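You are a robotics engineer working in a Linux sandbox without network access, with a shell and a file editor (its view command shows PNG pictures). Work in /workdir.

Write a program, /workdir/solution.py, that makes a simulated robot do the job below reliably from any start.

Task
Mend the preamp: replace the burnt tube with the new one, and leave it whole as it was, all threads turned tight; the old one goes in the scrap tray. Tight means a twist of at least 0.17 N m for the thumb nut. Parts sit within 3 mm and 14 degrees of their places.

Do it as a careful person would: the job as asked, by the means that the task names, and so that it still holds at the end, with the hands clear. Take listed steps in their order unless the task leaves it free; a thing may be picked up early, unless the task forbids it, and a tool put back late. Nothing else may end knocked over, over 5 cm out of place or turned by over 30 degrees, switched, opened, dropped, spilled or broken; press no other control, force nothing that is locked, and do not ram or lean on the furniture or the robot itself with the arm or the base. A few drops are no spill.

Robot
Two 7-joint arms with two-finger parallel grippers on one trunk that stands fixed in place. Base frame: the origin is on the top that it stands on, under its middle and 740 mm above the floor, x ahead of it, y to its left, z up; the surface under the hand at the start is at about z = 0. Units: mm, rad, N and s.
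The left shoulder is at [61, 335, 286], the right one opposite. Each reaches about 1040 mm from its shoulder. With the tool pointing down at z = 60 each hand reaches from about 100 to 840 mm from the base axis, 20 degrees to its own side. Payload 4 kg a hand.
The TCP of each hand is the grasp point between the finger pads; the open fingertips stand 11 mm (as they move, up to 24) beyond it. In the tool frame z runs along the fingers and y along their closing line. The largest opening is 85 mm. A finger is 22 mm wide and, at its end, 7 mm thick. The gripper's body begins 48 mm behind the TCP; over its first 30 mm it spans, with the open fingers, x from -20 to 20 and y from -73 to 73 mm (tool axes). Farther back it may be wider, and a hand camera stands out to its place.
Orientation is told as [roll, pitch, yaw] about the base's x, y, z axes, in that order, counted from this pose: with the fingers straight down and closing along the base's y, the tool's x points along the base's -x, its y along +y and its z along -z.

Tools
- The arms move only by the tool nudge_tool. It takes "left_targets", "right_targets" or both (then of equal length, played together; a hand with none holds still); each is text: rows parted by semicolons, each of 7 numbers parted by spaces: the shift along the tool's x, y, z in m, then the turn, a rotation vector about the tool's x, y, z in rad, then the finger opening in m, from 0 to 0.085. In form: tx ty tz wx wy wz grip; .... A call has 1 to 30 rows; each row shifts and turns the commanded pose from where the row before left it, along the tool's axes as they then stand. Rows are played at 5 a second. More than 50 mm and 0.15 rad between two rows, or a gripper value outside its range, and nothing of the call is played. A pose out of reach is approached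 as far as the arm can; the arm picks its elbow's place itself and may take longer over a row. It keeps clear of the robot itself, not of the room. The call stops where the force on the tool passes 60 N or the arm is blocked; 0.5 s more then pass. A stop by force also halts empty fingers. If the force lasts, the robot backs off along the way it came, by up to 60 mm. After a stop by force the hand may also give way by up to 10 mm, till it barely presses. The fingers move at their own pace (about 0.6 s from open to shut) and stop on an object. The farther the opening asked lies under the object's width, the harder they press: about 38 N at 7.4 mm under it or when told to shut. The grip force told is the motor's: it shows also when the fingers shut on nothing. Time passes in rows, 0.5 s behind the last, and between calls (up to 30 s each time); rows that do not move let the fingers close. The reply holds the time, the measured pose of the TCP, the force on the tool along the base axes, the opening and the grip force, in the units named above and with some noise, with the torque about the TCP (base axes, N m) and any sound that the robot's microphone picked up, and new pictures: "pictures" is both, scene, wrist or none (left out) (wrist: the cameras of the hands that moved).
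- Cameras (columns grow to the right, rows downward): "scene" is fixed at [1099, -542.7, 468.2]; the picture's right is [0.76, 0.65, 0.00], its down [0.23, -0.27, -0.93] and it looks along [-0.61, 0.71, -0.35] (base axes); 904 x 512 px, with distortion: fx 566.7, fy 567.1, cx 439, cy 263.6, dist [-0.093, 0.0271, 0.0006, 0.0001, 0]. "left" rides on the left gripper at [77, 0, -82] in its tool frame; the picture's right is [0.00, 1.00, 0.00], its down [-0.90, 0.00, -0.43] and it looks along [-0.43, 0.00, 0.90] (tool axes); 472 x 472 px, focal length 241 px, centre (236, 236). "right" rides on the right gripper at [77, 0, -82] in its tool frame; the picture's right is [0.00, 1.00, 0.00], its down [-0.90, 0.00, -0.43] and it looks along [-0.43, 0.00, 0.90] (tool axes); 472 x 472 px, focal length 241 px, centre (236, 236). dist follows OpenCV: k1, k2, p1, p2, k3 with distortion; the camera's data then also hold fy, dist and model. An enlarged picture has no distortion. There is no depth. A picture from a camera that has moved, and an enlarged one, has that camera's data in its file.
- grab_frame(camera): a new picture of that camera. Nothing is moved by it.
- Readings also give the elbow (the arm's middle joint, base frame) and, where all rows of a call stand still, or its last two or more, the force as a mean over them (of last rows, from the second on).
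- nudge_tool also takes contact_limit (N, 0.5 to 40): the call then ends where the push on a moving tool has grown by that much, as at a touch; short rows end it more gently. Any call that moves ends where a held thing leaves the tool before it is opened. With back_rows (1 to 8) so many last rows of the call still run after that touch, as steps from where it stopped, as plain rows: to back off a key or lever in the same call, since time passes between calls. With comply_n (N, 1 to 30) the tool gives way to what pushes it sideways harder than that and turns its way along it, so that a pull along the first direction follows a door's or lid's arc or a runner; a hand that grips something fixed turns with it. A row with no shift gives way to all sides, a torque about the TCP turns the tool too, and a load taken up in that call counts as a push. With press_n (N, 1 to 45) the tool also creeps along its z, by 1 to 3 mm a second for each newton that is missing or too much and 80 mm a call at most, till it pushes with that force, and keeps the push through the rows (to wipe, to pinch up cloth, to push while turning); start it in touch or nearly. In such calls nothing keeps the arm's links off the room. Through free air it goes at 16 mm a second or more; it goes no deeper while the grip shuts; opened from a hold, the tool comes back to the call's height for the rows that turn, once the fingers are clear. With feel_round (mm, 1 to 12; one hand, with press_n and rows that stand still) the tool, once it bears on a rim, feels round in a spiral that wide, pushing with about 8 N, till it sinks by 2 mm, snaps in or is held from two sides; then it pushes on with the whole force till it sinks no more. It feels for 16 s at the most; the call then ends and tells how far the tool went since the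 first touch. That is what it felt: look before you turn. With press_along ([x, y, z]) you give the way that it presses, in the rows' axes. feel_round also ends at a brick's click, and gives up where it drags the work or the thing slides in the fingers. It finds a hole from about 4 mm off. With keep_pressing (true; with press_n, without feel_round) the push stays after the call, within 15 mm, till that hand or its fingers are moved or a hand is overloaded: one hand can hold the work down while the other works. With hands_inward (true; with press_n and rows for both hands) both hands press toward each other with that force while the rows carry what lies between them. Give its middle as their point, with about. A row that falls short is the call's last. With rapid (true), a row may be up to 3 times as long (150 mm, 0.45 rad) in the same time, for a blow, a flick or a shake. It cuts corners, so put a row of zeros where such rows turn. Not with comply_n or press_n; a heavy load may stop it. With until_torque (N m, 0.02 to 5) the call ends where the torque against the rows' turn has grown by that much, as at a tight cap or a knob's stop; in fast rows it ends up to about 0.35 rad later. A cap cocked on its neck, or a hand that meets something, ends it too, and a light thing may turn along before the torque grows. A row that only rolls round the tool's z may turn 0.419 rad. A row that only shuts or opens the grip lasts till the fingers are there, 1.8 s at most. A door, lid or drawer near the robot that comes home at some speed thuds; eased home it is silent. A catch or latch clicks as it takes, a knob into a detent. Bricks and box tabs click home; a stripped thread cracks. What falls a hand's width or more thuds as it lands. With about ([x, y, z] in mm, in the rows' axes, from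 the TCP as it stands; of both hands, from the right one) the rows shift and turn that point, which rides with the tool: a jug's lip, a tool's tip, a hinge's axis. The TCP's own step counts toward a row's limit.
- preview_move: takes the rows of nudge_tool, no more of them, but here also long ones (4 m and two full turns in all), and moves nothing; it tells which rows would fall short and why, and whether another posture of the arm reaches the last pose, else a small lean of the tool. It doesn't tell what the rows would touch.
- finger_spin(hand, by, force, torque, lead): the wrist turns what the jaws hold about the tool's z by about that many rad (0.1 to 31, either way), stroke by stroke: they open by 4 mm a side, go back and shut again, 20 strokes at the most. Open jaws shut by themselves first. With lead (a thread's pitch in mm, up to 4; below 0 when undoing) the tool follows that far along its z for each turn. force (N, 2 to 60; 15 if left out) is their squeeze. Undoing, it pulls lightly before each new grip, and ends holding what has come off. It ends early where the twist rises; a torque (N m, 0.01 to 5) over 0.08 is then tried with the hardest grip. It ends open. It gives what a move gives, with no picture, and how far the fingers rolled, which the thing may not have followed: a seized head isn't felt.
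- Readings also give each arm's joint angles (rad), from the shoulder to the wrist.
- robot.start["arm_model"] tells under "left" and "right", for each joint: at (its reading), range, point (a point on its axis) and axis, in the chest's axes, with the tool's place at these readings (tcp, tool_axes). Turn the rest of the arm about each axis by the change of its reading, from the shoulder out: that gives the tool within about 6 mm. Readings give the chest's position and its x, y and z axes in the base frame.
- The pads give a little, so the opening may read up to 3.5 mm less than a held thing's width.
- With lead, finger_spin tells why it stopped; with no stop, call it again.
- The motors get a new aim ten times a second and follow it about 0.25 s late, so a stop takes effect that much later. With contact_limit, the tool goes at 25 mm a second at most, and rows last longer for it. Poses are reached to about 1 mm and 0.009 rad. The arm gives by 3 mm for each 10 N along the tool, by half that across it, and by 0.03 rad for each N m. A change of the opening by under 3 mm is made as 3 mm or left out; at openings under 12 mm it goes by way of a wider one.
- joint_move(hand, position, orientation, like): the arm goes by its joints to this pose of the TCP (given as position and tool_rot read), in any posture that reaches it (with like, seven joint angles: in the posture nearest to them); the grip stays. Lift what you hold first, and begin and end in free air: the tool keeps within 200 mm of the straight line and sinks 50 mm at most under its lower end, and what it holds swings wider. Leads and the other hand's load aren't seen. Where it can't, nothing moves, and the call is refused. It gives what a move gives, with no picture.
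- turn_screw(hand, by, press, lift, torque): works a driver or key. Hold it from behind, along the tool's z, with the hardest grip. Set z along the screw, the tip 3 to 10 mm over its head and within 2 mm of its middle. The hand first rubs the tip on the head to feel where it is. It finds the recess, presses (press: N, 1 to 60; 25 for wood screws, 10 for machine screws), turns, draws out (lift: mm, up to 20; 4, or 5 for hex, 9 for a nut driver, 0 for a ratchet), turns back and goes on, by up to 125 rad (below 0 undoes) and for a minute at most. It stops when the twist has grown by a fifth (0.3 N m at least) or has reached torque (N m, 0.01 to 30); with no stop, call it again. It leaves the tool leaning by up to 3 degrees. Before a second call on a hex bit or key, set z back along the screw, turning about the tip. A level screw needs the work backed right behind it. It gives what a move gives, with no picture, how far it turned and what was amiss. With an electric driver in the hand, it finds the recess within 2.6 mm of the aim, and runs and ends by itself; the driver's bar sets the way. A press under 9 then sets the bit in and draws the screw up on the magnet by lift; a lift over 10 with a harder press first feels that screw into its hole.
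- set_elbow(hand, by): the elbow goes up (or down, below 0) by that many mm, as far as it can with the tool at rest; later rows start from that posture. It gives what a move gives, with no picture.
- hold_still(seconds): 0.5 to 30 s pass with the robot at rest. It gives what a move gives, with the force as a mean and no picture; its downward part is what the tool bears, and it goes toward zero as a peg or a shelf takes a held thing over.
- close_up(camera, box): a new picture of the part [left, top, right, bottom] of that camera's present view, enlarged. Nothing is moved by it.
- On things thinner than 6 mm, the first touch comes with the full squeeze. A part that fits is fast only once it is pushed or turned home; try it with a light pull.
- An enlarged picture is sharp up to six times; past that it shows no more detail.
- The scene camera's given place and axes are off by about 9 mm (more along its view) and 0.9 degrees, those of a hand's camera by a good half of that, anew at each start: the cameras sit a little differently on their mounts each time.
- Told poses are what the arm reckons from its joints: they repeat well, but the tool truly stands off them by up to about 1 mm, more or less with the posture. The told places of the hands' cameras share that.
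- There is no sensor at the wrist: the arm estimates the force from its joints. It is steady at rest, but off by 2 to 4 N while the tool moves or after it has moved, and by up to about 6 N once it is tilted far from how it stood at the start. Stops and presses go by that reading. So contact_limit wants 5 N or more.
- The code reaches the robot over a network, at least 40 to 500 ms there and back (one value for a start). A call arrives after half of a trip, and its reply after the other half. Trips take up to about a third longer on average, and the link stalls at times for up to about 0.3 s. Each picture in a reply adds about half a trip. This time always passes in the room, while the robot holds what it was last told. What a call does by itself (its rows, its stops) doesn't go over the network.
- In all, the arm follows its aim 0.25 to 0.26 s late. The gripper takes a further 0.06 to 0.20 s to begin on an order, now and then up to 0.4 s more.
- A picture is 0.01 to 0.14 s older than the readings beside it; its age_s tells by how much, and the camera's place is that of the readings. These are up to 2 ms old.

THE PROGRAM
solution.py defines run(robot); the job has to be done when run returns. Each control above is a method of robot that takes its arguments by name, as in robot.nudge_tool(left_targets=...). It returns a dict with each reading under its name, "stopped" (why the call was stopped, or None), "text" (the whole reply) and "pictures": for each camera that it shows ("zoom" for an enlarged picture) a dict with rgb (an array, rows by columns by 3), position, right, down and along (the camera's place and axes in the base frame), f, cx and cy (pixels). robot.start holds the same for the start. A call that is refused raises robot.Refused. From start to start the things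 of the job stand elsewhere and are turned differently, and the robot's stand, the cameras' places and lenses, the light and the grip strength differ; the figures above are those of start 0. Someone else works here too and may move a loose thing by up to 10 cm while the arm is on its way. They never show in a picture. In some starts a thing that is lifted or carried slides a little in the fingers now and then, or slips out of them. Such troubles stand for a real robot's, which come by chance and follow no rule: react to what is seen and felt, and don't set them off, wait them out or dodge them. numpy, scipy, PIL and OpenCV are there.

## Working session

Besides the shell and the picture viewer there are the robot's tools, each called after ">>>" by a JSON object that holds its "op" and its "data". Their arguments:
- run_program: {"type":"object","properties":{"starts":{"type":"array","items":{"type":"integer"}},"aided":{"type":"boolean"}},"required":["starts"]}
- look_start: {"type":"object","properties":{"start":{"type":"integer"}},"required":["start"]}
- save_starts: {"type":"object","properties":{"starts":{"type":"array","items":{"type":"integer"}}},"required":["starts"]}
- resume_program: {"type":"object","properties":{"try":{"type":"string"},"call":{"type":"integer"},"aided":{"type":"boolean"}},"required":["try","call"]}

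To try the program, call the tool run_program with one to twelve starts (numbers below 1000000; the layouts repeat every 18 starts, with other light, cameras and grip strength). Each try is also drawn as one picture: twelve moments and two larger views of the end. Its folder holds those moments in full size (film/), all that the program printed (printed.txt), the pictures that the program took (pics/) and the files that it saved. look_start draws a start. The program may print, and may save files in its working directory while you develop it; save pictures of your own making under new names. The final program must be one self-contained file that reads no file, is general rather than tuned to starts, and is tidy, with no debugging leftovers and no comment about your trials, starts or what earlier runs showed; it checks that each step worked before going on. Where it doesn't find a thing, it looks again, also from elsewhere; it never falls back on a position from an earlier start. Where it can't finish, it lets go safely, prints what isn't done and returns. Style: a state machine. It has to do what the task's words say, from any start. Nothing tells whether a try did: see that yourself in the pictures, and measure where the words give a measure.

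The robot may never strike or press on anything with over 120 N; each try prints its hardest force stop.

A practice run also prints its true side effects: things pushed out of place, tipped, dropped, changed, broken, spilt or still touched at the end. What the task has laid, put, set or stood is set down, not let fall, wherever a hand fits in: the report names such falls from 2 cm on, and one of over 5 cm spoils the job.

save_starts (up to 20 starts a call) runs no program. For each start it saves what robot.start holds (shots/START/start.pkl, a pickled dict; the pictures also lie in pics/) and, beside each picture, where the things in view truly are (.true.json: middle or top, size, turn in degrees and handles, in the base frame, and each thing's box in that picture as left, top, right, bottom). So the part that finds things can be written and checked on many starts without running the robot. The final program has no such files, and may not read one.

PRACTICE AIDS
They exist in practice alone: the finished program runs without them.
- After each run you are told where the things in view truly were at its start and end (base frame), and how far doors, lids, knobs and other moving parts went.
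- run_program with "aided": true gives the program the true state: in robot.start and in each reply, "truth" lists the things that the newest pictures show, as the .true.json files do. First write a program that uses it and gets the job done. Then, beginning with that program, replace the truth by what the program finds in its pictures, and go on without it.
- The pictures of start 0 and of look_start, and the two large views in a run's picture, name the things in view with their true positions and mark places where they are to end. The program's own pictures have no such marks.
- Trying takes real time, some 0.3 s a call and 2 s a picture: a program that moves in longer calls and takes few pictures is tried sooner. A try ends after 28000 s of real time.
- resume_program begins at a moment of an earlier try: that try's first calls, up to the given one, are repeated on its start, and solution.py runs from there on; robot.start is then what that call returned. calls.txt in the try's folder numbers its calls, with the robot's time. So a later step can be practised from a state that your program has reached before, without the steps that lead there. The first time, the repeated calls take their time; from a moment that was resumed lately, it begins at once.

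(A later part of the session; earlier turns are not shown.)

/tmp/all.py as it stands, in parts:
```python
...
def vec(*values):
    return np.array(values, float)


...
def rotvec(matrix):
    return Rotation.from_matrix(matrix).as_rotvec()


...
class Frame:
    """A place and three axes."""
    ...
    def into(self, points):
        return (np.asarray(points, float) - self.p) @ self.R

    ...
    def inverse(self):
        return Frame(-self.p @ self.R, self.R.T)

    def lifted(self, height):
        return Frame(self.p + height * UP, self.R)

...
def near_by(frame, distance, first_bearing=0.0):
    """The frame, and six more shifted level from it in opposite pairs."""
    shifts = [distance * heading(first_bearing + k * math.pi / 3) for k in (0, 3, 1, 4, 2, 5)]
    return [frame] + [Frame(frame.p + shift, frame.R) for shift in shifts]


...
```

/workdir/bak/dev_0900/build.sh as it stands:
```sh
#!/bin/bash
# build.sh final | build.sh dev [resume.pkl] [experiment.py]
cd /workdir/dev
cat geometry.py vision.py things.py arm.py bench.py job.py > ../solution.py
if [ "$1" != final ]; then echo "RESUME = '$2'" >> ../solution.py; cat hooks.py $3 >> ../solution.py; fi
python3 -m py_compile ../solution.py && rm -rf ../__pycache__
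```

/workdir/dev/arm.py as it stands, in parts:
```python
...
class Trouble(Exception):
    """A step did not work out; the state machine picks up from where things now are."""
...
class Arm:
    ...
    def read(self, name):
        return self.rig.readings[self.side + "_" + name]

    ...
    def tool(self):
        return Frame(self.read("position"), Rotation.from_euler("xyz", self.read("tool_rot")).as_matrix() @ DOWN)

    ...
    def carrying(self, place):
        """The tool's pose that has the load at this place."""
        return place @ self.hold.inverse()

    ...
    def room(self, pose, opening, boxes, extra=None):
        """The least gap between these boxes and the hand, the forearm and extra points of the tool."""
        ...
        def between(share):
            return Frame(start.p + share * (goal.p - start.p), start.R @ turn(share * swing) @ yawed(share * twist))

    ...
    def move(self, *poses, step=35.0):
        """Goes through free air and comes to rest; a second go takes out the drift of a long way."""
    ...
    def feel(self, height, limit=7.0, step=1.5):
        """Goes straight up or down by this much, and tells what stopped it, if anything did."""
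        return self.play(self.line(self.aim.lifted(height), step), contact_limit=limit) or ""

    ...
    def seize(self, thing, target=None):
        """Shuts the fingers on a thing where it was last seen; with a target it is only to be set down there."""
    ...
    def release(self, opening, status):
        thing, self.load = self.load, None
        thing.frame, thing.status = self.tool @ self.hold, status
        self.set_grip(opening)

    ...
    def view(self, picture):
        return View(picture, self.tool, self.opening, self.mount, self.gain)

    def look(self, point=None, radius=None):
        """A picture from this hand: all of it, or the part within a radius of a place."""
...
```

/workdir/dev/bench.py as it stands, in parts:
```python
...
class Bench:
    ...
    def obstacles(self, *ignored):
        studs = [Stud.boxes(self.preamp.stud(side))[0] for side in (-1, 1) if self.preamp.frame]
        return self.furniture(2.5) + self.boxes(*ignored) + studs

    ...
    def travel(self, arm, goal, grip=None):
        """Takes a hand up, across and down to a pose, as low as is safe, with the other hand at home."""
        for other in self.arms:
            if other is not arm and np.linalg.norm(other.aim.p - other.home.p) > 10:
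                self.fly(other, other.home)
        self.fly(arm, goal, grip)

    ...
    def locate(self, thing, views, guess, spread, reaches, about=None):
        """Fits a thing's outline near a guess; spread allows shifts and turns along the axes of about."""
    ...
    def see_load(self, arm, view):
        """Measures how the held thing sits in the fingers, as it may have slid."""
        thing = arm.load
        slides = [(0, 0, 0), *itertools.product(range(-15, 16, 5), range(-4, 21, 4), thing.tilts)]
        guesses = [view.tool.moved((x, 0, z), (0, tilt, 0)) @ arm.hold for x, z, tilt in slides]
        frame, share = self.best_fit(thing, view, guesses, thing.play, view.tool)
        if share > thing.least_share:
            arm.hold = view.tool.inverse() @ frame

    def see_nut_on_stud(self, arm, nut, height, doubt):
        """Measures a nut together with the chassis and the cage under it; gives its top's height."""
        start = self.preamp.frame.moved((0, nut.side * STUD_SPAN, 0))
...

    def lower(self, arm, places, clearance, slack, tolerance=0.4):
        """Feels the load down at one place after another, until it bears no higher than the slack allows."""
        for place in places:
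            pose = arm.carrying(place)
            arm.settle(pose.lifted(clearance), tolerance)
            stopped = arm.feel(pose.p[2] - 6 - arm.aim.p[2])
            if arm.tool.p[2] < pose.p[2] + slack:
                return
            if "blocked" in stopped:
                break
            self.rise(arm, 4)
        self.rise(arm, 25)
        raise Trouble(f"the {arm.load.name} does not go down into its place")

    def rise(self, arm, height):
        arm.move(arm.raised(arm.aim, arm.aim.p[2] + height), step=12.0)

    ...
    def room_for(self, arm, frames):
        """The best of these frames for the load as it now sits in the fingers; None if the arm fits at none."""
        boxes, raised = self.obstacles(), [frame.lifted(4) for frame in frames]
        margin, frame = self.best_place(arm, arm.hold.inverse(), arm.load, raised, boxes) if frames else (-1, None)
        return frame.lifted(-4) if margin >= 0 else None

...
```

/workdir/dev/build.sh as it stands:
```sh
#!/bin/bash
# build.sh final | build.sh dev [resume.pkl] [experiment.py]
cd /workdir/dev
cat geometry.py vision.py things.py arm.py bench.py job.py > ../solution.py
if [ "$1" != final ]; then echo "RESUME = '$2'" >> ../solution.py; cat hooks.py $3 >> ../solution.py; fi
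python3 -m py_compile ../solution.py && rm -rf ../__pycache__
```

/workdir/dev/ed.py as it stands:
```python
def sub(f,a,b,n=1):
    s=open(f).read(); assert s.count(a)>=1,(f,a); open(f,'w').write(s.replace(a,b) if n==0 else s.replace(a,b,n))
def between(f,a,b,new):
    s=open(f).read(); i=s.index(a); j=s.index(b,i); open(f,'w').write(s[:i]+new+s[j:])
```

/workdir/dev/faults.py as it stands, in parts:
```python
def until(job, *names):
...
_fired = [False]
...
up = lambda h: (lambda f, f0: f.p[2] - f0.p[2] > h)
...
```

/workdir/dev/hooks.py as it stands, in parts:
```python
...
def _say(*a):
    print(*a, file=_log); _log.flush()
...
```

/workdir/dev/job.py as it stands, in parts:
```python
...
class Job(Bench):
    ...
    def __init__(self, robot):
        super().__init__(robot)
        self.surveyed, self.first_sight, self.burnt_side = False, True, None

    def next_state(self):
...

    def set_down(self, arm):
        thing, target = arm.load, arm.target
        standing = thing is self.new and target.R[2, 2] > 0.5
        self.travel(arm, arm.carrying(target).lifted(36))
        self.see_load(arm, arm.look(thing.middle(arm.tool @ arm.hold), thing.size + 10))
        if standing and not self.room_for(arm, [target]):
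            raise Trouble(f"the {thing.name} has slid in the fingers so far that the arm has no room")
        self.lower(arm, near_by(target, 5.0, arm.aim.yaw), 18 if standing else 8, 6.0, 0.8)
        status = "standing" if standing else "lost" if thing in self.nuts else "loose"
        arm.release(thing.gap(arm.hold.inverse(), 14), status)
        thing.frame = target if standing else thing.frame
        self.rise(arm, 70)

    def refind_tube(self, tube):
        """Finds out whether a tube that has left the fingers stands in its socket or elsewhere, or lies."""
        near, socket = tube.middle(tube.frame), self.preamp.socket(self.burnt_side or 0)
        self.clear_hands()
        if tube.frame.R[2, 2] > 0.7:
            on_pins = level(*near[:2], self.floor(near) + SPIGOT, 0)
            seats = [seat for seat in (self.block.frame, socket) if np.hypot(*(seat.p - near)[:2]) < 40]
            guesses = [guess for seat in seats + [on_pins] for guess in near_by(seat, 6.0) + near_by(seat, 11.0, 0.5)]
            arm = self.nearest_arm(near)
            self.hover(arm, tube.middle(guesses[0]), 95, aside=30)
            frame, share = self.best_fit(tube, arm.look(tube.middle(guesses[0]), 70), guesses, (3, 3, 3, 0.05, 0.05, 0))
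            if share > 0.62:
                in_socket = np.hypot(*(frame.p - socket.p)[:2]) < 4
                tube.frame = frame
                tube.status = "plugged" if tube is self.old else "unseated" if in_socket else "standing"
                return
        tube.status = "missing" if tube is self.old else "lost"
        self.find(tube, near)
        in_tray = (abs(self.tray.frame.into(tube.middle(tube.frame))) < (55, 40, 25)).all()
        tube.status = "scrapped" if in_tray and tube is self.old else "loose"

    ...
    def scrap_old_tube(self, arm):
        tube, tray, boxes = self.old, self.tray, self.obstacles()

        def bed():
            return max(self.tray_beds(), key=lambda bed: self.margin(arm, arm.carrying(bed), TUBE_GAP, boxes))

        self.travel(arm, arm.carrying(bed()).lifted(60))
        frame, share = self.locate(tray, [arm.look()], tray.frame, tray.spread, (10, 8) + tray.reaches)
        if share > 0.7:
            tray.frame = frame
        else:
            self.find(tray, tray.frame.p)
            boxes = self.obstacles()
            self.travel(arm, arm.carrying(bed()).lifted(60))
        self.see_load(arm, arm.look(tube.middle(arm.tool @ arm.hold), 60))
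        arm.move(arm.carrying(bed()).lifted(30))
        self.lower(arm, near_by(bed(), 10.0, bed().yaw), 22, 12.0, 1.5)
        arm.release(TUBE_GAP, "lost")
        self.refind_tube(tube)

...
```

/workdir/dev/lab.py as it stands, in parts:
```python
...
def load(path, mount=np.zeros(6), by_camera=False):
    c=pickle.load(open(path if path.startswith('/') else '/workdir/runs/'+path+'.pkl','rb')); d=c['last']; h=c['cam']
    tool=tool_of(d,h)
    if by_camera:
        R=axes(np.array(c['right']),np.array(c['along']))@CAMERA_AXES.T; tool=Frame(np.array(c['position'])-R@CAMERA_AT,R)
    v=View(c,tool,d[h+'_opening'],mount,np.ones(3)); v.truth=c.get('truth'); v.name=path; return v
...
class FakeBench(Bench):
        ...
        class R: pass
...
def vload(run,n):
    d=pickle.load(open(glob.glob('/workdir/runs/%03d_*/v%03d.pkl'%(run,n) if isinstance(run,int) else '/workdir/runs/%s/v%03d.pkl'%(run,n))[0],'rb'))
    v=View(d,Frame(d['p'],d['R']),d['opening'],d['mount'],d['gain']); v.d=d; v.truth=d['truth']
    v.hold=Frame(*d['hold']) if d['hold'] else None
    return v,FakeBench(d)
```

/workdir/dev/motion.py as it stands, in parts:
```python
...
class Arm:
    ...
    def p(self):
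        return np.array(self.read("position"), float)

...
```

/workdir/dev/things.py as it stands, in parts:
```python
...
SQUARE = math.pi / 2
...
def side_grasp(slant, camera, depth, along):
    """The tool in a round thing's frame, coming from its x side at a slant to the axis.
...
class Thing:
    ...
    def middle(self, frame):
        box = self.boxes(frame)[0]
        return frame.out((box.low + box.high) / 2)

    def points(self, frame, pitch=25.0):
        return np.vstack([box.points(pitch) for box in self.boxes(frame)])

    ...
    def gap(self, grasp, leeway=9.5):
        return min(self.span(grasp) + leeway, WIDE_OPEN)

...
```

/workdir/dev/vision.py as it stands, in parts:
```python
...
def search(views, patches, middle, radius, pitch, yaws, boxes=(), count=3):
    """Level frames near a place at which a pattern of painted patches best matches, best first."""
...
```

View /tmp/a.png

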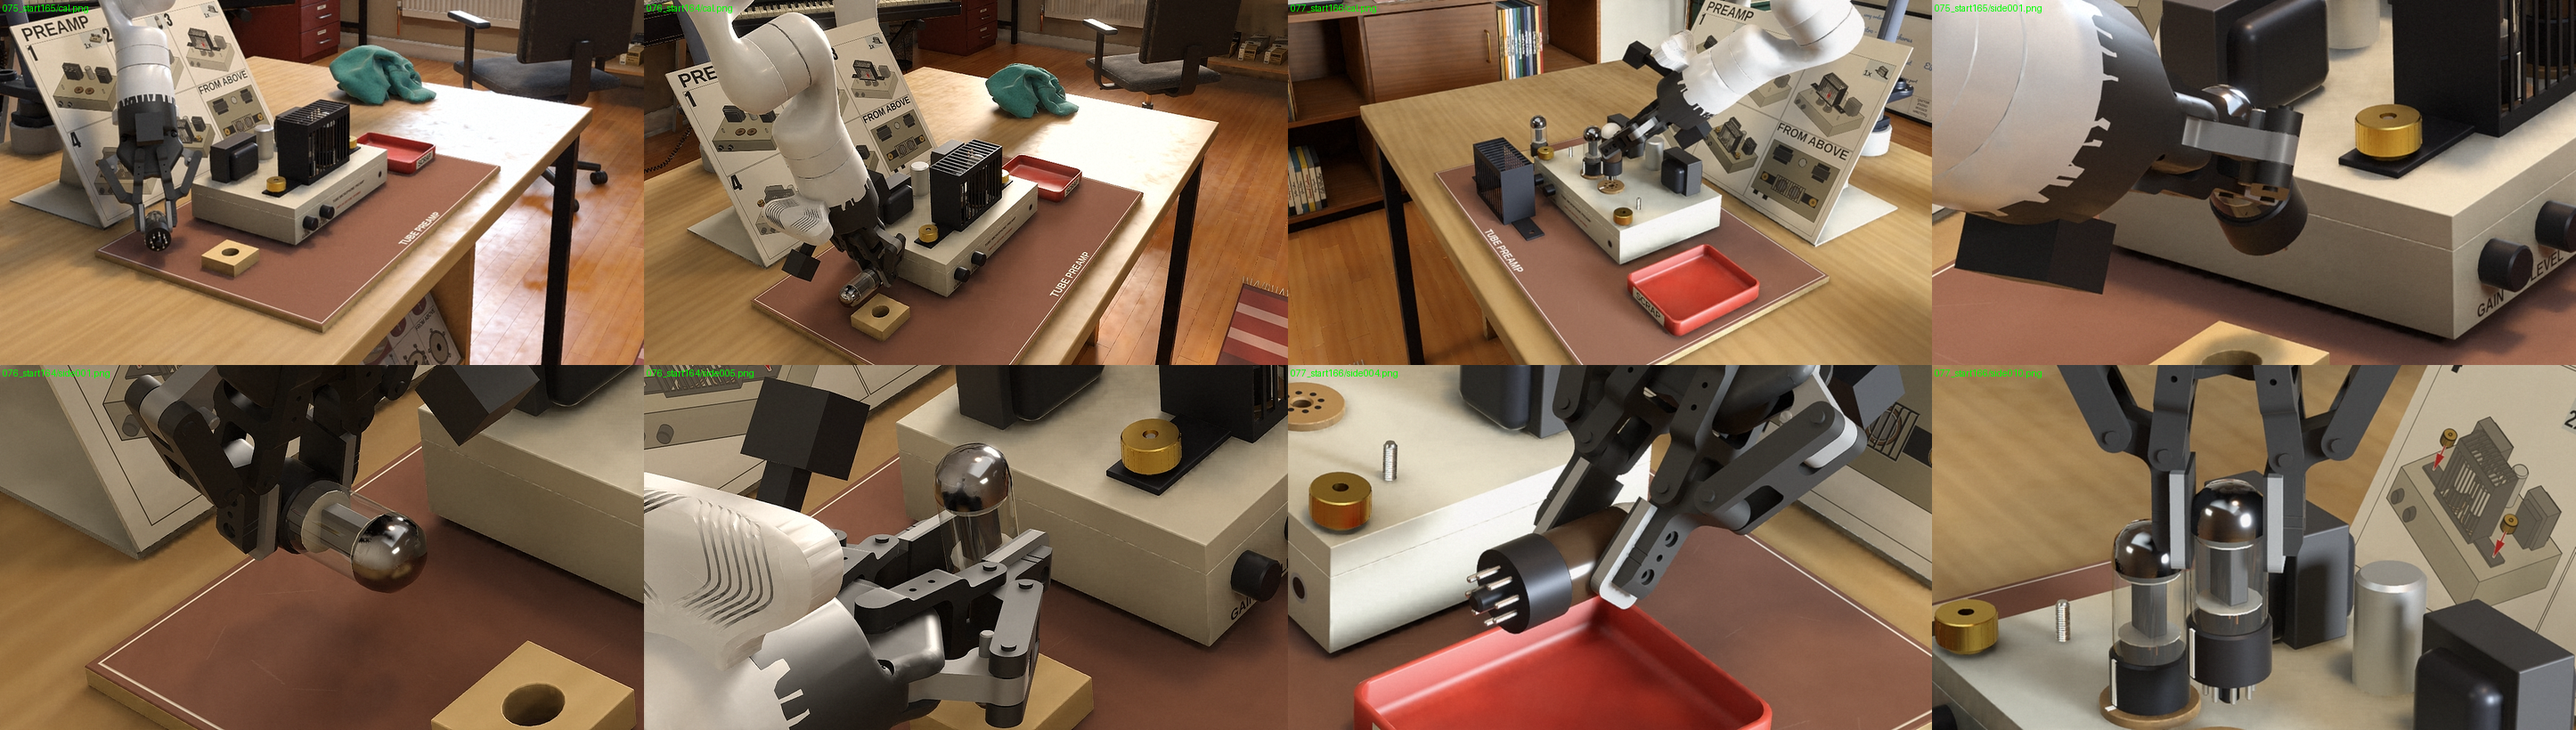

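```bash
cd /workdir/dev && cat > t28.py <<'E'
exec(open('lab.py').read())
import multiprocessing as mp, re
exec(os.environ.get('PRE',''))
def check(b,v,t,hold):
    f,s=b.locate(t,[v],v.tool@hold,t.play,t.reaches,v.tool)
    h=v.tool.inverse()@f; d=hold.into(h(0,0,-6))-vec(0,0,-6)
    return s,d,math.degrees(math.acos(min(1,h.R[:,2]@hold.R[:,2]))),h
def real(a):
    run,n,line=a
    v,b=vload(run,n); t=b.new
    slant=math.acos(-v.hold.R[2,2])
    if slant<0.3: return None
    s,d,tilt,h=check(b,v,t,v.hold)
    return run,n,slant,np.sign(v.hold.R[0,2]),(v.tool@v.hold).R[2,2]>0.5,s,d,tilt,line
def fake(a):
    run,(n,p,R,s,cam),s0=a
    v,b=vload(run,n); t=b.new; t.frame=None; true=Frame(p,R)
    g=side_grasp(s0,cam,12.5,40); g.p[2]+=g.p[0]/math.tan(s0)
    sh,d,tilt,h=check(b,v,t,g.inverse())
    return run,n,s,cam,s0,sh,d,tilt,true.into(h(0,0,-6))+vec(0,0,6),math.degrees(math.acos(min(1,h.R[:,2]@true.R[:,2])))
if __name__=='__main__':
    jobs=[]
    for f in sorted(glob.glob('/workdir/runs/0[56]*/log.txt')):
        for l in open(f):
            m=re.search(r'v(\d+) see_load:new_tube(.*)',l)
            if m: jobs.append((f.split('/')[3],int(m[1]),m[2]))
    with mp.Pool(2) as P:
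        res=[r for r in P.map(real,jobs) if r]
        for r in res:
            if r[4] and (r[5]<0.7 or r[7]>3 or np.linalg.norm(r[6])>3): print(r[0],r[1],'slant %.2f cam %d share %.2f'%(r[2],r[3],r[5]),r[6].round(1),'tilt %.1f'%r[7],'|',r[8])
        st=[r for r in res if r[4]]
        print(len(st),'standing;', collections.Counter((round(r[2],1),r[3]) for r in st), np.percentile([r[5] for r in st],[5,25,50]))
        jobs=[(int(run),r,s0) for run in ('069','070','071') for r in pickle.load(open(glob.glob('/workdir/runs/%s_*/set_new.pkl'%run)[0],'rb')) for s0 in (1.05,1.3,SQUARE) if abs(r[3]-s0)<0.8 and r[4]==1]
        res=P.map(fake,jobs); n=0
        for r in res:
            wrong=r[9]>8 or np.hypot(*r[8][:2])>5 or abs(r[8][2])>6
            n+=wrong
            if wrong and r[5]>0.55 and r[7]<8 and np.linalg.norm(r[6])<8: print(r[0],r[1],'slant %.2f nominal %.2f share %.2f'%(r[2],r[4],r[5]),r[6].round(1),'tilt %.1f'%r[7],'err',r[8].round(1),'%.0f'%r[9])
        print(n,'wrong of',len(res))
E
export OMP_NUM_THREADS=1; python3 t28.py
```

```text
059_start139 10 slant 1.57 cam 1 share 0.76 [-3.3  0.6  3.1] tilt 1.2 |  0.76 [3.1 0.3 2.5] [-0.1  1.1 -0.5] 
059_start143 10 slant 1.31 cam 1 share 0.62 [0.7 0.  0.3] tilt 3.2 |  0.86 [ 2.6 -0.3  7.7] [  0.1 -17.7  -0.6] SLID
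060_start145 10 slant 1.30 cam 1 share 0.30 [ 4.4 -0.1 -0.4] tilt 3.5 |  0.91 [ 6.2  0.  15.6] [-0.   0.1  0.1] SLID
068_start157 10 slant 1.57 cam 1 share 0.81 [ 2.1  0.1 -0.2] tilt 3.9 |  0.81 [-0.3 -0.1  0.8] [ 0.1 -3.9 -0.3] 
068_start157 15 slant 1.05 cam -1 share 0.79 [-2.7  0.1  0.2] tilt 3.4 |  0.79 [-0.3 -0.   0.2] [ 0.  -3.4 -0.1] 
068_start161 10 slant 1.30 cam 1 share 0.85 [ 1.4 -0.1  4.3] tilt 2.7 |  0.85 [ 3.2  0.2 -4.3] [0.  2.6 0.4] SLID
068_start165 10 slant 1.04 cam 1 share 0.47 [-6.4  0.2  0. ] tilt 5.5 |  0.61 [-1.5 -0.3  4.4] [ 0.2 13.9 -0.1] SLID
58 standing; Counter({(1.3, np.float64(1.0)): 30, (1.6, np.float64(1.0)): 14, (1.0, np.float64(1.0)): 6, (1.1, np.float64(1.0)): 6, (1.1, np.float64(-1.0)): 2}) [0.72 0.82 0.86]
69 19 slant 0.81 nominal 1.05 share 0.64 [-5.8  0.2 -0.9] tilt 2.7 err [ 6.6 -0.3 16.9] 11
69 25 slant 1.09 nominal 1.05 share 0.56 [ 0.1  0.1 -1.7] tilt 1.9 err [ 0.  -0.1  7.1] 4
69 26 slant 1.06 nominal 1.05 share 0.58 [ 2.   0.4 -0. ] tilt 1.7 err [-1.5 -0.3 15.1] 1
69 27 slant 1.08 nominal 1.30 share 0.60 [-1.1  0.1 -1.7] tilt 1.3 err [ 5.5 -0.2  4.7] 12
69 28 slant 1.16 nominal 1.05 share 0.62 [ 3.1 -0.1 -3.7] tilt 0.5 err [ 1.8 -0.3 13.4] 5
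69 28 slant 1.16 nominal 1.30 share 0.62 [-5.   0.2  0.7] tilt 7.0 err [ 7.1 -0.  18.3] 2
69 30 slant 1.21 nominal 1.05 share 0.70 [3.  0.  1.4] tilt 0.9 err [-9.1 -0.7 -2.8] 8
69 30 slant 1.21 nominal 1.57 share 0.61 [-1.9 -0.1 -3.6] tilt 1.6 err [14.9 -0.7 -3.7] 22
69 31 slant 1.35 nominal 1.05 share 0.58 [ 1.9  0.3 -1.3] tilt 1.3 err [-14.4   0.2   4.3] 15
69 31 slant 1.35 nominal 1.57 share 0.71 [-0.4  0.2 -4.8] tilt 0.4 err [12.8  0.2  1.6] 13
69 32 slant 1.25 nominal 1.05 share 0.64 [1.8 0.1 0.3] tilt 0.5 err [-9.  -0.3  3.7] 12
69 33 slant 1.30 nominal 1.05 share 0.56 [ 1.6  0.2 -0.2] tilt 0.9 err [-13.7  -0.5  -5.2] 13
69 33 slant 1.30 nominal 1.57 share 0.68 [-1.   0.  -0.9] tilt 0.1 err [12.1 -0.6 -4.2] 16
70 25 slant 1.09 nominal 1.05 share 0.66 [ 0.1 -0.2 -2.7] tilt 0.7 err [ 1.  -0.4  6.4] 3
70 28 slant 1.16 nominal 1.05 share 0.65 [ 4.9  0.1 -1. ] tilt 4.3 err [ 4.3 -0.6 16.5] 2
70 28 slant 1.16 nominal 1.30 share 0.56 [-4.4 -0.2  1.1] tilt 7.7 err [ 8.1 -0.9 19.4] 1
70 29 slant 1.13 nominal 1.05 share 0.62 [-2.1  0.3  0.7] tilt 4.6 err [-11.2  -0.5   0. ] 9
70 30 slant 1.21 nominal 1.05 share 0.55 [-0.5 -0.5 -0.9] tilt 0.4 err [-13.   -0.7  -4.3] 9
70 33 slant 1.30 nominal 1.05 share 0.58 [2.7 0.4 1.3] tilt 0.6 err [-12.5  -0.2  -3.6] 14
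71 4 slant 1.08 nominal 1.05 share 0.73 [3.9 0.4 0.5] tilt 0.5 err [ 3.1  0.9 13.7] 2
71 5 slant 1.10 nominal 1.57 share 0.57 [ 3.7 -0.  -3.1] tilt 3.7 err [29.8  0.3  4.4] 31
71 6 slant 1.27 nominal 1.05 share 0.64 [ 2.1 -0.3 -0.1] tilt 1.7 err [-3.7  0.3  3.2] 11
71 7 slant 1.28 nominal 1.05 share 0.65 [2.6 0.  1.3] tilt 2.8 err [-0.1  0.5 10.1] 10
71 7 slant 1.28 nominal 1.30 share 0.78 [-7.8 -0.  -0.1] tilt 5.5 err [2.4 0.4 8.5] 4
71 8 slant 1.55 nominal 1.05 share 0.61 [ 2.1 -0.1 -2.3] tilt 4.0 err [-19.3   0.6  14.4] 24
71 8 slant 1.55 nominal 1.30 share 0.57 [ 0.3 -0.  -1. ] tilt 0.7 err [-7.5  0.7 12.3] 15
71 8 slant 1.55 nominal 1.57 share 0.87 [-2.6 -0.  -3.2] tilt 4.5 err [4.9 0.6 8.8] 3
71 9 slant 1.48 nominal 1.05 share 0.63 [ 0.5 -0.1  0.1] tilt 2.2 err [-11.2   0.5   3.9] 27
71 10 slant 1.70 nominal 1.05 share 0.57 [ 0.4 -0.2 -0.7] tilt 0.4 err [-24.9   0.6   6.8] 37
71 11 slant 1.73 nominal 1.30 share 0.67 [ 3.9 -0.1 -1.3] tilt 2.9 err [-6.9  0.4  9.1] 21
71 11 slant 1.73 nominal 1.57 share 0.75 [1.9 0.1 0.7] tilt 4.3 err [6.5 0.6 8.3] 5
132 wrong of 153
```

```bash
cd /workdir/dev && python3 - <<'E'
from ed import *
between('job.py','    def set_down(self, arm):','    def refind_tube(self, tube):','''    def set_down(self, arm):
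        """Sets a nut down, stands a tube in the holder or lays it on the board."""
        thing, target = arm.load, arm.target
        places = near_by(target, 5.0, arm.carrying(target).yaw)
        self.travel(arm, arm.carrying(target).lifted(42))
        if thing in self.nuts:
            self.see_load(arm, arm.look(thing.middle(arm.tool @ arm.hold), 35))
            self.lower(arm, places, 8, 6.0, 0.8)
            arm.release(thing.gap(arm.hold.inverse(), 14), "lost")
        elif target.R[2, 2] > 0.5:
            self.check_hold(arm)
            self.lower(arm, places, 18, 6.0, 0.8)
            arm.release(thing.gap(arm.hold.inverse(), 14), "standing")
            thing.frame = target
        else:
            self.lower(arm, places, 42, 20.0, 1.5, 16.0)  # The firm touch levels a tube that hangs askew.
            arm.release(thing.gap(arm.hold.inverse(), 14), "loose")
        self.rise(arm, 70)

    def check_hold(self, arm):
        """Refuses a tube that has slid: seen end on, its new slant cannot be told well enough to stand it up."""
        tube, taken = arm.load, arm.hold
        share = self.see_load(arm, arm.look(tube.middle(arm.tool @ taken), tube.size + 10))
        moved = np.linalg.norm(tube.points(arm.hold) - tube.points(taken), axis=1).max()
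        if (share < 0.68 or moved > 7) and not arm.regrasp and self.second_goes:
            arm.hold, self.second_goes = taken, self.second_goes - 1
            raise Trouble(f"the {tube.name} has slid in the fingers")
        if not self.room_for(arm, [arm.target]):
            raise Trouble(f"the arm has no room to stand the {tube.name} up")

''')
sub('job.py','''        self.surveyed, self.first_sight, self.burnt_side = False, True, None
''','''        self.surveyed, self.first_sight, self.burnt_side, self.second_goes = False, True, None, 3
''')
sub('job.py','''        arm.move(arm.carrying(bed()).lifted(30))
        self.lower(arm, near_by(bed(), 10.0, bed().yaw), 22, 12.0, 1.5)
''','''        self.lower(arm, near_by(bed(), 10.0, bed().yaw)[:5], 42, 12.0, 1.5)
''')
sub('bench.py','''    def lower(self, arm, places, clearance, slack, tolerance=0.4):''','''    def lower(self, arm, places, clearance, slack, tolerance=0.4, limit=7.0):''')
sub('bench.py','''arm.feel(pose.p[2] - 6 - arm.aim.p[2])''','''arm.feel(pose.p[2] - 6 - arm.aim.p[2], limit)''')
sub('bench.py','''        """Measures how the held thing sits in the fingers, as it may have slid."""''','''        """Measures how the held thing sits in the fingers, as it may have slid; gives the share that fits."""''')
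sub('bench.py','''            arm.hold = view.tool.inverse() @ frame

''','''            arm.hold = view.tool.inverse() @ frame
        return share

''')
E
grep -n "def feel" -A4 arm.py; cat >> faults.py <<'E'
def turner(name, tilt, slide, *ends):
    """take the tube with another grasp than the program believes, as after a slide"""
    def go(job):
        thing = getattr(job, name); seize = Arm.seize
        def f(self, t, target=None):
            if t is thing and not _fired[0]:
                _fired[0] = True
                believed = self.tool.inverse() @ t.frame
                pivot = self.tool.moved((0, 0, 15))
                pose = (pivot.moved((0, 0, 0), (0, -tilt, 0))).moved((-slide[0], 0, -15 - slide[1]))
                while self.room(pose, self.opening, job.obstacles(t)) < 0: pose = pose.lifted(1)
                self.move(pose, step=8.0)
                seize(self, t, target); real = self.hold; self.hold = believed
                _say('   FAULT turned', np.degrees(rotvec(real.R @ believed.R.T)), t.middle(real) - t.middle(believed))
                return
            seize(self, t, target)
        Arm.seize = f; until(job, *ends)
    return go
E
cat > c1.py <<'E'
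CASES = {('068_start165', 32): plain('unscrew_nut'), ('068_start166', 21): turner('new', 0.55, (0, 0), 'unscrew_nut'), ('068_start159', 20): turner('new', -0.5, (0, 0), 'unscrew_nut'),
 ('068_start162', 20): turner('new', -0.25, (8, 0), 'unscrew_nut'), ('068_start166', 133): turner('old', 0.5, (0, 4), 'take_new_tube'), ('068_start159', 137): turner('old', -0.35, (0, 4), 'take_new_tube')}
E
./build.sh dev "" "faults.py c1.py"
```

```text
212:    def feel(self, height, limit=7.0, step=1.5):
213-        """Goes straight up or down by this much, and tells what stopped it, if anything did."""
214-        return self.play(self.line(self.aim.lifted(height), step), contact_limit=limit) or ""
215-
216-    def set_grip(self, opening):
```

>>> {"op": "resume_program", "data": {"try": "068_start165", "call": 32}}

```text
start 165: the program crashed; ended at 71 s after 0 calls; force stops 0; side effects: preamp tube1 is still touched; picture: runs/078_start165/film.png
truly, at the start (base frame, mm): tube cage middle [555.0, 10.0, 106.0], turned 90.0 degrees; tube middle [555.0, -15.0, 96.0], turned 90.0 degrees; tube middle [463.0, -213.0, 24.0], turned -141.0 degrees; thumb nut middle [555.0, -84.0, 73.0], turned 90.0 degrees; thumb nut middle [555.0, 104.0, 73.0], turned 90.0 degrees; burnt tube middle [555.0, 35.0, 96.0], turned 90.0 degrees; scrap tray top [560.0, 225.0, 13.0], turned 90.0 degrees; preamp leaflet middle [250.0, 20.0, 133.0], turned 90.0 degrees; tube preamp middle [527.0, 10.0, 61.0], turned 90.0 degrees; scrap tray middle [560.0, 225.0, 20.0], turned 90.0 degrees; brown work board middle [560.0, 20.0, 13.0], turned 90.0 degrees
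truly, at the end (base frame, mm): tube cage middle [555.0, 10.0, 106.0], turned 90.0 degrees; tube middle [555.0, -15.0, 96.0], turned 90.0 degrees; tube middle [463.0, -213.0, 40.0], turned -143.0 degrees; thumb nut middle [555.0, -84.0, 73.0], turned 90.0 degrees; thumb nut middle [555.0, 104.0, 73.0], turned 90.0 degrees; burnt tube middle [555.0, 35.0, 96.0], turned 90.0 degrees; scrap tray top [560.0, 225.0, 13.0], turned 90.0 degrees; tube preamp middle [527.0, 10.0, 61.0], turned 90.0 degrees; brown work board middle [560.0, 20.0, 13.0], turned 90.0 degrees; preamp leaflet middle [250.0, 20.0, 133.0], turned 90.0 degrees; teal band shirt middle [351.0, 581.0, 35.0], its own corners (two of the hem, then the upper outer ends) [[291.0, 557.0, 1.0], [342.0, 604.0, 1.0], [457.0, 570.0, 1.0], [376.0, 542.0, 1.0]], the middle of its top edge [367.0, 560.0, 77.0], 17% lying open; scrap tray middle [560.0, 225.0, 20.0], turned 90.0 degrees
Traceback (most recent call last):
  File "solution.py", line 2192, in <module>
    CASES = {('068_start165', 32): plain('unscrew_nut'), ('068_start166', 21): turner('new', 0.55, (0, 0), 'unscrew_nut'), ('068_start159', 20): turner('new', -0.5, (0, 0), 'unscrew_nut'),
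                                   ^^^^^
NameError: name 'plain' is not defined
```

>>> {"op": "resume_program", "data": {"try": "068_start166", "call": 21}}

```text
start 166: the program crashed; ended at 50 s after 0 calls; force stops 0; side effects: none; picture: runs/079_start166/film.png
truly, at the start (base frame, mm): tube cage middle [555.0, -40.0, 106.0], turned 90.0 degrees; tube middle [555.0, -65.0, 96.0], turned 90.0 degrees; tube middle [507.0, -346.0, 15.0], turned -96.0 degrees; thumb nut middle [555.0, -134.0, 73.0], turned 90.0 degrees; thumb nut middle [555.0, 54.0, 73.0], turned 90.0 degrees; burnt tube middle [555.0, -15.0, 96.0], turned 90.0 degrees; scrap tray top [560.0, 175.0, 13.0], turned 90.0 degrees; preamp leaflet middle [250.0, -30.0, 133.0], turned 90.0 degrees; tube preamp middle [527.0, -40.0, 61.0], turned 90.0 degrees
truly, at the end (base frame, mm): tube cage middle [555.0, -40.0, 106.0], turned 90.0 degrees; tube middle [555.0, -65.0, 96.0], turned 90.0 degrees; tube middle [507.0, -346.0, 15.0], turned -96.0 degrees; thumb nut middle [555.0, -134.0, 73.0], turned 90.0 degrees; thumb nut middle [555.0, 54.0, 73.0], turned 90.0 degrees; burnt tube middle [555.0, -15.0, 96.0], turned 90.0 degrees; scrap tray top [560.0, 175.0, 13.0], turned 90.0 degrees; tube preamp middle [527.0, -40.0, 61.0], turned 90.0 degrees; brown work board middle [560.0, -30.0, 13.0], turned 90.0 degrees; preamp leaflet middle [250.0, -30.0, 133.0], turned 90.0 degrees; scrap tray middle [560.0, 175.0, 20.0], turned 90.0 degrees; teal band shirt middle [351.0, 531.0, 35.0], its own corners (two of the hem, then the upper outer ends) [[291.0, 507.0, 1.0], [342.0, 554.0, 1.0], [457.0, 520.0, 1.0], [376.0, 492.0, 1.0]], the middle of its top edge [367.0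, 510.0, 77.0], 17% lying open
Traceback (most recent call last):
  File "solution.py", line 2192, in <module>
    CASES = {('068_start165', 32): plain('unscrew_nut'), ('068_start166', 21): turner('new', 0.55, (0, 0), 'unscrew_nut'), ('068_start159', 20): turner('new', -0.5, (0, 0), 'unscrew_nut'),
                                   ^^^^^
NameError: name 'plain' is not defined
```

>>> {"op": "resume_program", "data": {"try": "068_start159", "call": 20}}

```text
start 159: the program crashed; ended at 50 s after 0 calls; force stops 0; side effects: none; picture: runs/080_start159/film.png
truly, at the start (base frame, mm): tube cage middle [505.0, 10.0, 106.0], turned 90.0 degrees; tube middle [505.0, -15.0, 96.0], turned 90.0 degrees; tube middle [554.0, -276.0, 19.0], turned -85.0 degrees; thumb nut middle [505.0, -84.0, 73.0], turned 90.0 degrees; thumb nut middle [505.0, 104.0, 73.0], turned 90.0 degrees; burnt tube middle [505.0, 35.0, 96.0], turned 90.0 degrees; scrap tray top [510.0, 225.0, 13.0], turned 90.0 degrees; tube preamp middle [477.0, 10.0, 61.0], turned 90.0 degrees; preamp leaflet middle [200.0, 20.0, 133.0], turned 90.0 degrees; brown work board middle [510.0, 20.0, 13.0], turned 90.0 degrees; scrap tray middle [510.0, 225.0, 20.0], turned 90.0 degrees
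truly, at the end (base frame, mm): tube cage middle [505.0, 10.0, 106.0], turned 90.0 degrees; tube middle [505.0, -15.0, 96.0], turned 90.0 degrees; tube middle [554.0, -276.0, 19.0], turned -85.0 degrees; thumb nut middle [505.0, -84.0, 73.0], turned 90.0 degrees; thumb nut middle [505.0, 104.0, 73.0], turned 90.0 degrees; burnt tube middle [505.0, 35.0, 96.0], turned 90.0 degrees; scrap tray top [510.0, 225.0, 13.0], turned 90.0 degrees; tube preamp middle [477.0, 10.0, 61.0], turned 90.0 degrees; brown work board middle [510.0, 20.0, 13.0], turned 90.0 degrees; preamp leaflet middle [200.0, 20.0, 133.0], turned 90.0 degrees; scrap tray middle [510.0, 225.0, 20.0], turned 90.0 degrees; teal band shirt middle [301.0, 581.0, 35.0], its own corners (two of the hem, then the upper outer ends) [[241.0, 557.0, 1.0], [291.0, 604.0, 1.0], [407.0, 571.0, 1.0], [325.0, 542.0, 1.0]], the middle of its top edge [317.0, 560.0, 77.0], 17% lying open
Traceback (most recent call last):
  File "solution.py", line 2192, in <module>
    CASES = {('068_start165', 32): plain('unscrew_nut'), ('068_start166', 21): turner('new', 0.55, (0, 0), 'unscrew_nut'), ('068_start159', 20): turner('new', -0.5, (0, 0), 'unscrew_nut'),
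                                   ^^^^^
NameError: name 'plain' is not defined
```

>>> {"op": "resume_program", "data": {"try": "068_start166", "call": 133}}

```text
start 166: the program crashed; ended at 442 s after 0 calls; force stops 0; side effects: none; picture: runs/081_start166/film.png
truly, at the start (base frame, mm): tube cage middle [555.0, -40.0, 106.0], turned 90.0 degrees; tube middle [555.0, -65.0, 96.0], turned 90.0 degrees; tube middle [507.0, -346.0, 15.0], turned -96.0 degrees; thumb nut middle [555.0, -134.0, 73.0], turned 90.0 degrees; thumb nut middle [555.0, 54.0, 73.0], turned 90.0 degrees; burnt tube middle [555.0, -15.0, 96.0], turned 90.0 degrees; scrap tray top [560.0, 175.0, 13.0], turned 90.0 degrees; preamp leaflet middle [250.0, -30.0, 133.0], turned 90.0 degrees; tube preamp middle [527.0, -40.0, 61.0], turned 90.0 degrees
truly, at the end (base frame, mm): tube cage middle [668.0, -139.0, 52.0], turned 90.0 degrees; tube middle [555.0, -65.0, 96.0], turned 90.0 degrees; tube middle [561.0, -239.0, 54.0], turned 45.0 degrees; thumb nut middle [591.0, -150.0, 71.0], turned -10.0 degrees; thumb nut middle [591.0, 69.0, 71.0], turned 53.0 degrees; burnt tube middle [555.0, -15.0, 96.0], turned 90.0 degrees; scrap tray top [560.0, 175.0, 13.0], turned 90.0 degrees; brown work board middle [560.0, -30.0, 13.0], turned 90.0 degrees; tube preamp middle [527.0, -40.0, 61.0], turned 90.0 degrees; scrap tray middle [560.0, 175.0, 20.0], turned 90.0 degrees; teal band shirt middle [351.0, 531.0, 35.0], its own corners (two of the hem, then the upper outer ends) [[291.0, 507.0, 1.0], [342.0, 554.0, 1.0], [457.0, 520.0, 1.0], [376.0, 492.0, 1.0]], the middle of its top edge [367.0, 510.0, 77.0], 17% lying open; preamp leaflet middle [250.0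, -30.0, 133.0], turned 90.0 degrees
Traceback (most recent call last):
  File "solution.py", line 2192, in <module>
    CASES = {('068_start165', 32): plain('unscrew_nut'), ('068_start166', 21): turner('new', 0.55, (0, 0), 'unscrew_nut'), ('068_start159', 20): turner('new', -0.5, (0, 0), 'unscrew_nut'),
                                   ^^^^^
NameError: name 'plain' is not defined
```

```bash
cd /workdir/runs; for r in 078 079 080 081; do echo == $r; cut -c1-150 ${r}_*/log.txt | head -40; done
```

```text
== 078
== 079
== 080
== 081
```

```bash
cd /workdir/dev && cat >> faults.py <<'E'
def plain(*ends):
    def go(job):
        _fired[0] = True; until(job, *ends)
    return go
E
echo 'mkdir -p /tmp/chk && cd /tmp/chk && python3 -c "import runpy; runpy.run_path(\"/workdir/solution.py\")" && echo built' >> build.sh; ./build.sh dev "" "faults.py c1.py"
```

```text
built
```

>>> {"op": "resume_program", "data": {"try": "068_start165", "call": 32}}

```text
start 165: the program ran to its end; ended at 142 s after 32 calls; force stops 0; side effects: none; picture: runs/082_start165/film.png
truly, at the start (base frame, mm): tube cage middle [555.0, 10.0, 106.0], turned 90.0 degrees; tube middle [555.0, -15.0, 96.0], turned 90.0 degrees; tube middle [463.0, -213.0, 24.0], turned -141.0 degrees; thumb nut middle [555.0, -84.0, 73.0], turned 90.0 degrees; thumb nut middle [555.0, 104.0, 73.0], turned 90.0 degrees; burnt tube middle [555.0, 35.0, 96.0], turned 90.0 degrees; scrap tray top [560.0, 225.0, 13.0], turned 90.0 degrees; preamp leaflet middle [250.0, 20.0, 133.0], turned 90.0 degrees; tube preamp middle [527.0, 10.0, 61.0], turned 90.0 degrees; scrap tray middle [560.0, 225.0, 20.0], turned 90.0 degrees; brown work board middle [560.0, 20.0, 13.0], turned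 90.0 degrees
truly, at the end (base frame, mm): tube cage middle [555.0, 10.0, 106.0], turned 90.0 degrees; tube middle [555.0, -15.0, 96.0], turned 90.0 degrees; tube middle [559.0, -191.0, 54.0], turned -126.0 degrees; thumb nut middle [555.0, -84.0, 73.0], turned 90.0 degrees; thumb nut middle [555.0, 104.0, 73.0], turned 90.0 degrees; burnt tube middle [555.0, 35.0, 96.0], turned 90.0 degrees; scrap tray top [560.0, 225.0, 13.0], turned 90.0 degrees; teal band shirt middle [351.0, 581.0, 35.0], its own corners (two of the hem, then the upper outer ends) [[291.0, 557.0, 1.0], [342.0, 604.0, 1.0], [457.0, 570.0, 1.0], [376.0, 542.0, 1.0]], the middle of its top edge [367.0, 560.0, 77.0], 17% lying open; scrap tray middle [560.0, 225.0, 20.0], turned 90.0 degrees
set_down: the new tube has slid in the fingers
```

>>> {"op": "resume_program", "data": {"try": "068_start166", "call": 21}}

```text
start 166: the program ran to its end; ended at 96 s after 22 calls; force stops 0; side effects: none; picture: runs/083_start166/film.png
truly, at the start (base frame, mm): tube cage middle [555.0, -40.0, 106.0], turned 90.0 degrees; tube middle [555.0, -65.0, 96.0], turned 90.0 degrees; tube middle [507.0, -346.0, 15.0], turned -96.0 degrees; thumb nut middle [555.0, -134.0, 73.0], turned 90.0 degrees; thumb nut middle [555.0, 54.0, 73.0], turned 90.0 degrees; burnt tube middle [555.0, -15.0, 96.0], turned 90.0 degrees; scrap tray top [560.0, 175.0, 13.0], turned 90.0 degrees; preamp leaflet middle [250.0, -30.0, 133.0], turned 90.0 degrees; tube preamp middle [527.0, -40.0, 61.0], turned 90.0 degrees
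truly, at the end (base frame, mm): tube cage middle [555.0, -40.0, 106.0], turned 90.0 degrees; tube middle [555.0, -65.0, 96.0], turned 90.0 degrees; tube middle [507.0, -345.0, 15.0], turned -97.0 degrees; thumb nut middle [555.0, -134.0, 73.0], turned 90.0 degrees; thumb nut middle [555.0, 54.0, 73.0], turned 90.0 degrees; burnt tube middle [555.0, -15.0, 96.0], turned 90.0 degrees; scrap tray top [560.0, 175.0, 13.0], turned 90.0 degrees; teal band shirt middle [351.0, 531.0, 35.0], its own corners (two of the hem, then the upper outer ends) [[291.0, 507.0, 1.0], [342.0, 554.0, 1.0], [457.0, 520.0, 1.0], [376.0, 492.0, 1.0]], the middle of its top edge [367.0, 510.0, 77.0], 17% lying open
set_down: there is no free way for the right hand
put_away: there is no free way for the right hand
put_away: there is no free way for the right hand
put_away: there is no free way for the right hand
put_away: there is no free way for the right hand
put_away: there is no free way for the right hand
put_away: there is no free way for the right hand
fly: there is no free way for the right hand
Not done: the burnt tube is plugged, not scrapped; the new tube is loose, not plugged.
```

>>> {"op": "resume_program", "data": {"try": "068_start159", "call": 20}}

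```text
start 159: the program ran to its end; ended at 144 s after 42 calls; force stops 0; side effects: none; picture: runs/084_start159/film.png
truly, at the start (base frame, mm): tube cage middle [505.0, 10.0, 106.0], turned 90.0 degrees; tube middle [505.0, -15.0, 96.0], turned 90.0 degrees; tube middle [554.0, -276.0, 19.0], turned -85.0 degrees; thumb nut middle [505.0, -84.0, 73.0], turned 90.0 degrees; thumb nut middle [505.0, 104.0, 73.0], turned 90.0 degrees; burnt tube middle [505.0, 35.0, 96.0], turned 90.0 degrees; scrap tray top [510.0, 225.0, 13.0], turned 90.0 degrees; tube preamp middle [477.0, 10.0, 61.0], turned 90.0 degrees; preamp leaflet middle [200.0, 20.0, 133.0], turned 90.0 degrees; brown work board middle [510.0, 20.0, 13.0], turned 90.0 degrees; scrap tray middle [510.0, 225.0, 20.0], turned 90.0 degrees
truly, at the end (base frame, mm): tube cage middle [505.0, 10.0, 106.0], turned 90.0 degrees; tube middle [505.0, -15.0, 96.0], turned 90.0 degrees; tube middle [510.0, -189.0, 54.0], turned -80.0 degrees; thumb nut middle [505.0, -84.0, 73.0], turned 90.0 degrees; thumb nut middle [505.0, 104.0, 73.0], turned 90.0 degrees; burnt tube middle [505.0, 35.0, 96.0], turned 90.0 degrees; scrap tray top [510.0, 225.0, 13.0], turned 90.0 degrees; teal band shirt middle [301.0, 581.0, 35.0], its own corners (two of the hem, then the upper outer ends) [[241.0, 557.0, 1.0], [291.0, 604.0, 1.0], [407.0, 571.0, 1.0], [325.0, 542.0, 1.0]], the middle of its top edge [317.0, 560.0, 77.0], 17% lying open; scrap tray middle [510.0, 225.0, 20.0], turned 90.0 degrees
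set_down: the new tube has slid in the fingers
```

>>> {"op": "resume_program", "data": {"try": "068_start166", "call": 133}}

```text
start 166: the program ran to its end; ended at 657 s after 84 calls; force stops 0; side effects: none; picture: runs/085_start166/film.png
truly, at the start (base frame, mm): tube cage middle [555.0, -40.0, 106.0], turned 90.0 degrees; tube middle [555.0, -65.0, 96.0], turned 90.0 degrees; tube middle [507.0, -346.0, 15.0], turned -96.0 degrees; thumb nut middle [555.0, -134.0, 73.0], turned 90.0 degrees; thumb nut middle [555.0, 54.0, 73.0], turned 90.0 degrees; burnt tube middle [555.0, -15.0, 96.0], turned 90.0 degrees; scrap tray top [560.0, 175.0, 13.0], turned 90.0 degrees; preamp leaflet middle [250.0, -30.0, 133.0], turned 90.0 degrees; tube preamp middle [527.0, -40.0, 61.0], turned 90.0 degrees
truly, at the end (base frame, mm): tube cage middle [668.0, -139.0, 52.0], turned 90.0 degrees; tube middle [555.0, -65.0, 96.0], turned 90.0 degrees; tube middle [561.0, -239.0, 54.0], turned 45.0 degrees; thumb nut middle [590.0, -150.0, 71.0], turned -10.0 degrees; thumb nut middle [589.0, 69.0, 71.0], turned 53.0 degrees; burnt tube middle [565.0, 175.0, 28.0], turned -93.0 degrees; scrap tray top [560.0, 175.0, 13.0], turned 90.0 degrees; teal band shirt middle [351.0, 531.0, 35.0], its own corners (two of the hem, then the upper outer ends) [[291.0, 507.0, 1.0], [342.0, 554.0, 1.0], [457.0, 520.0, 1.0], [376.0, 492.0, 1.0]], the middle of its top edge [367.0, 510.0, 77.0], 17% lying open
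scrap_old_tube: the burnt tube does not go down into its place
```

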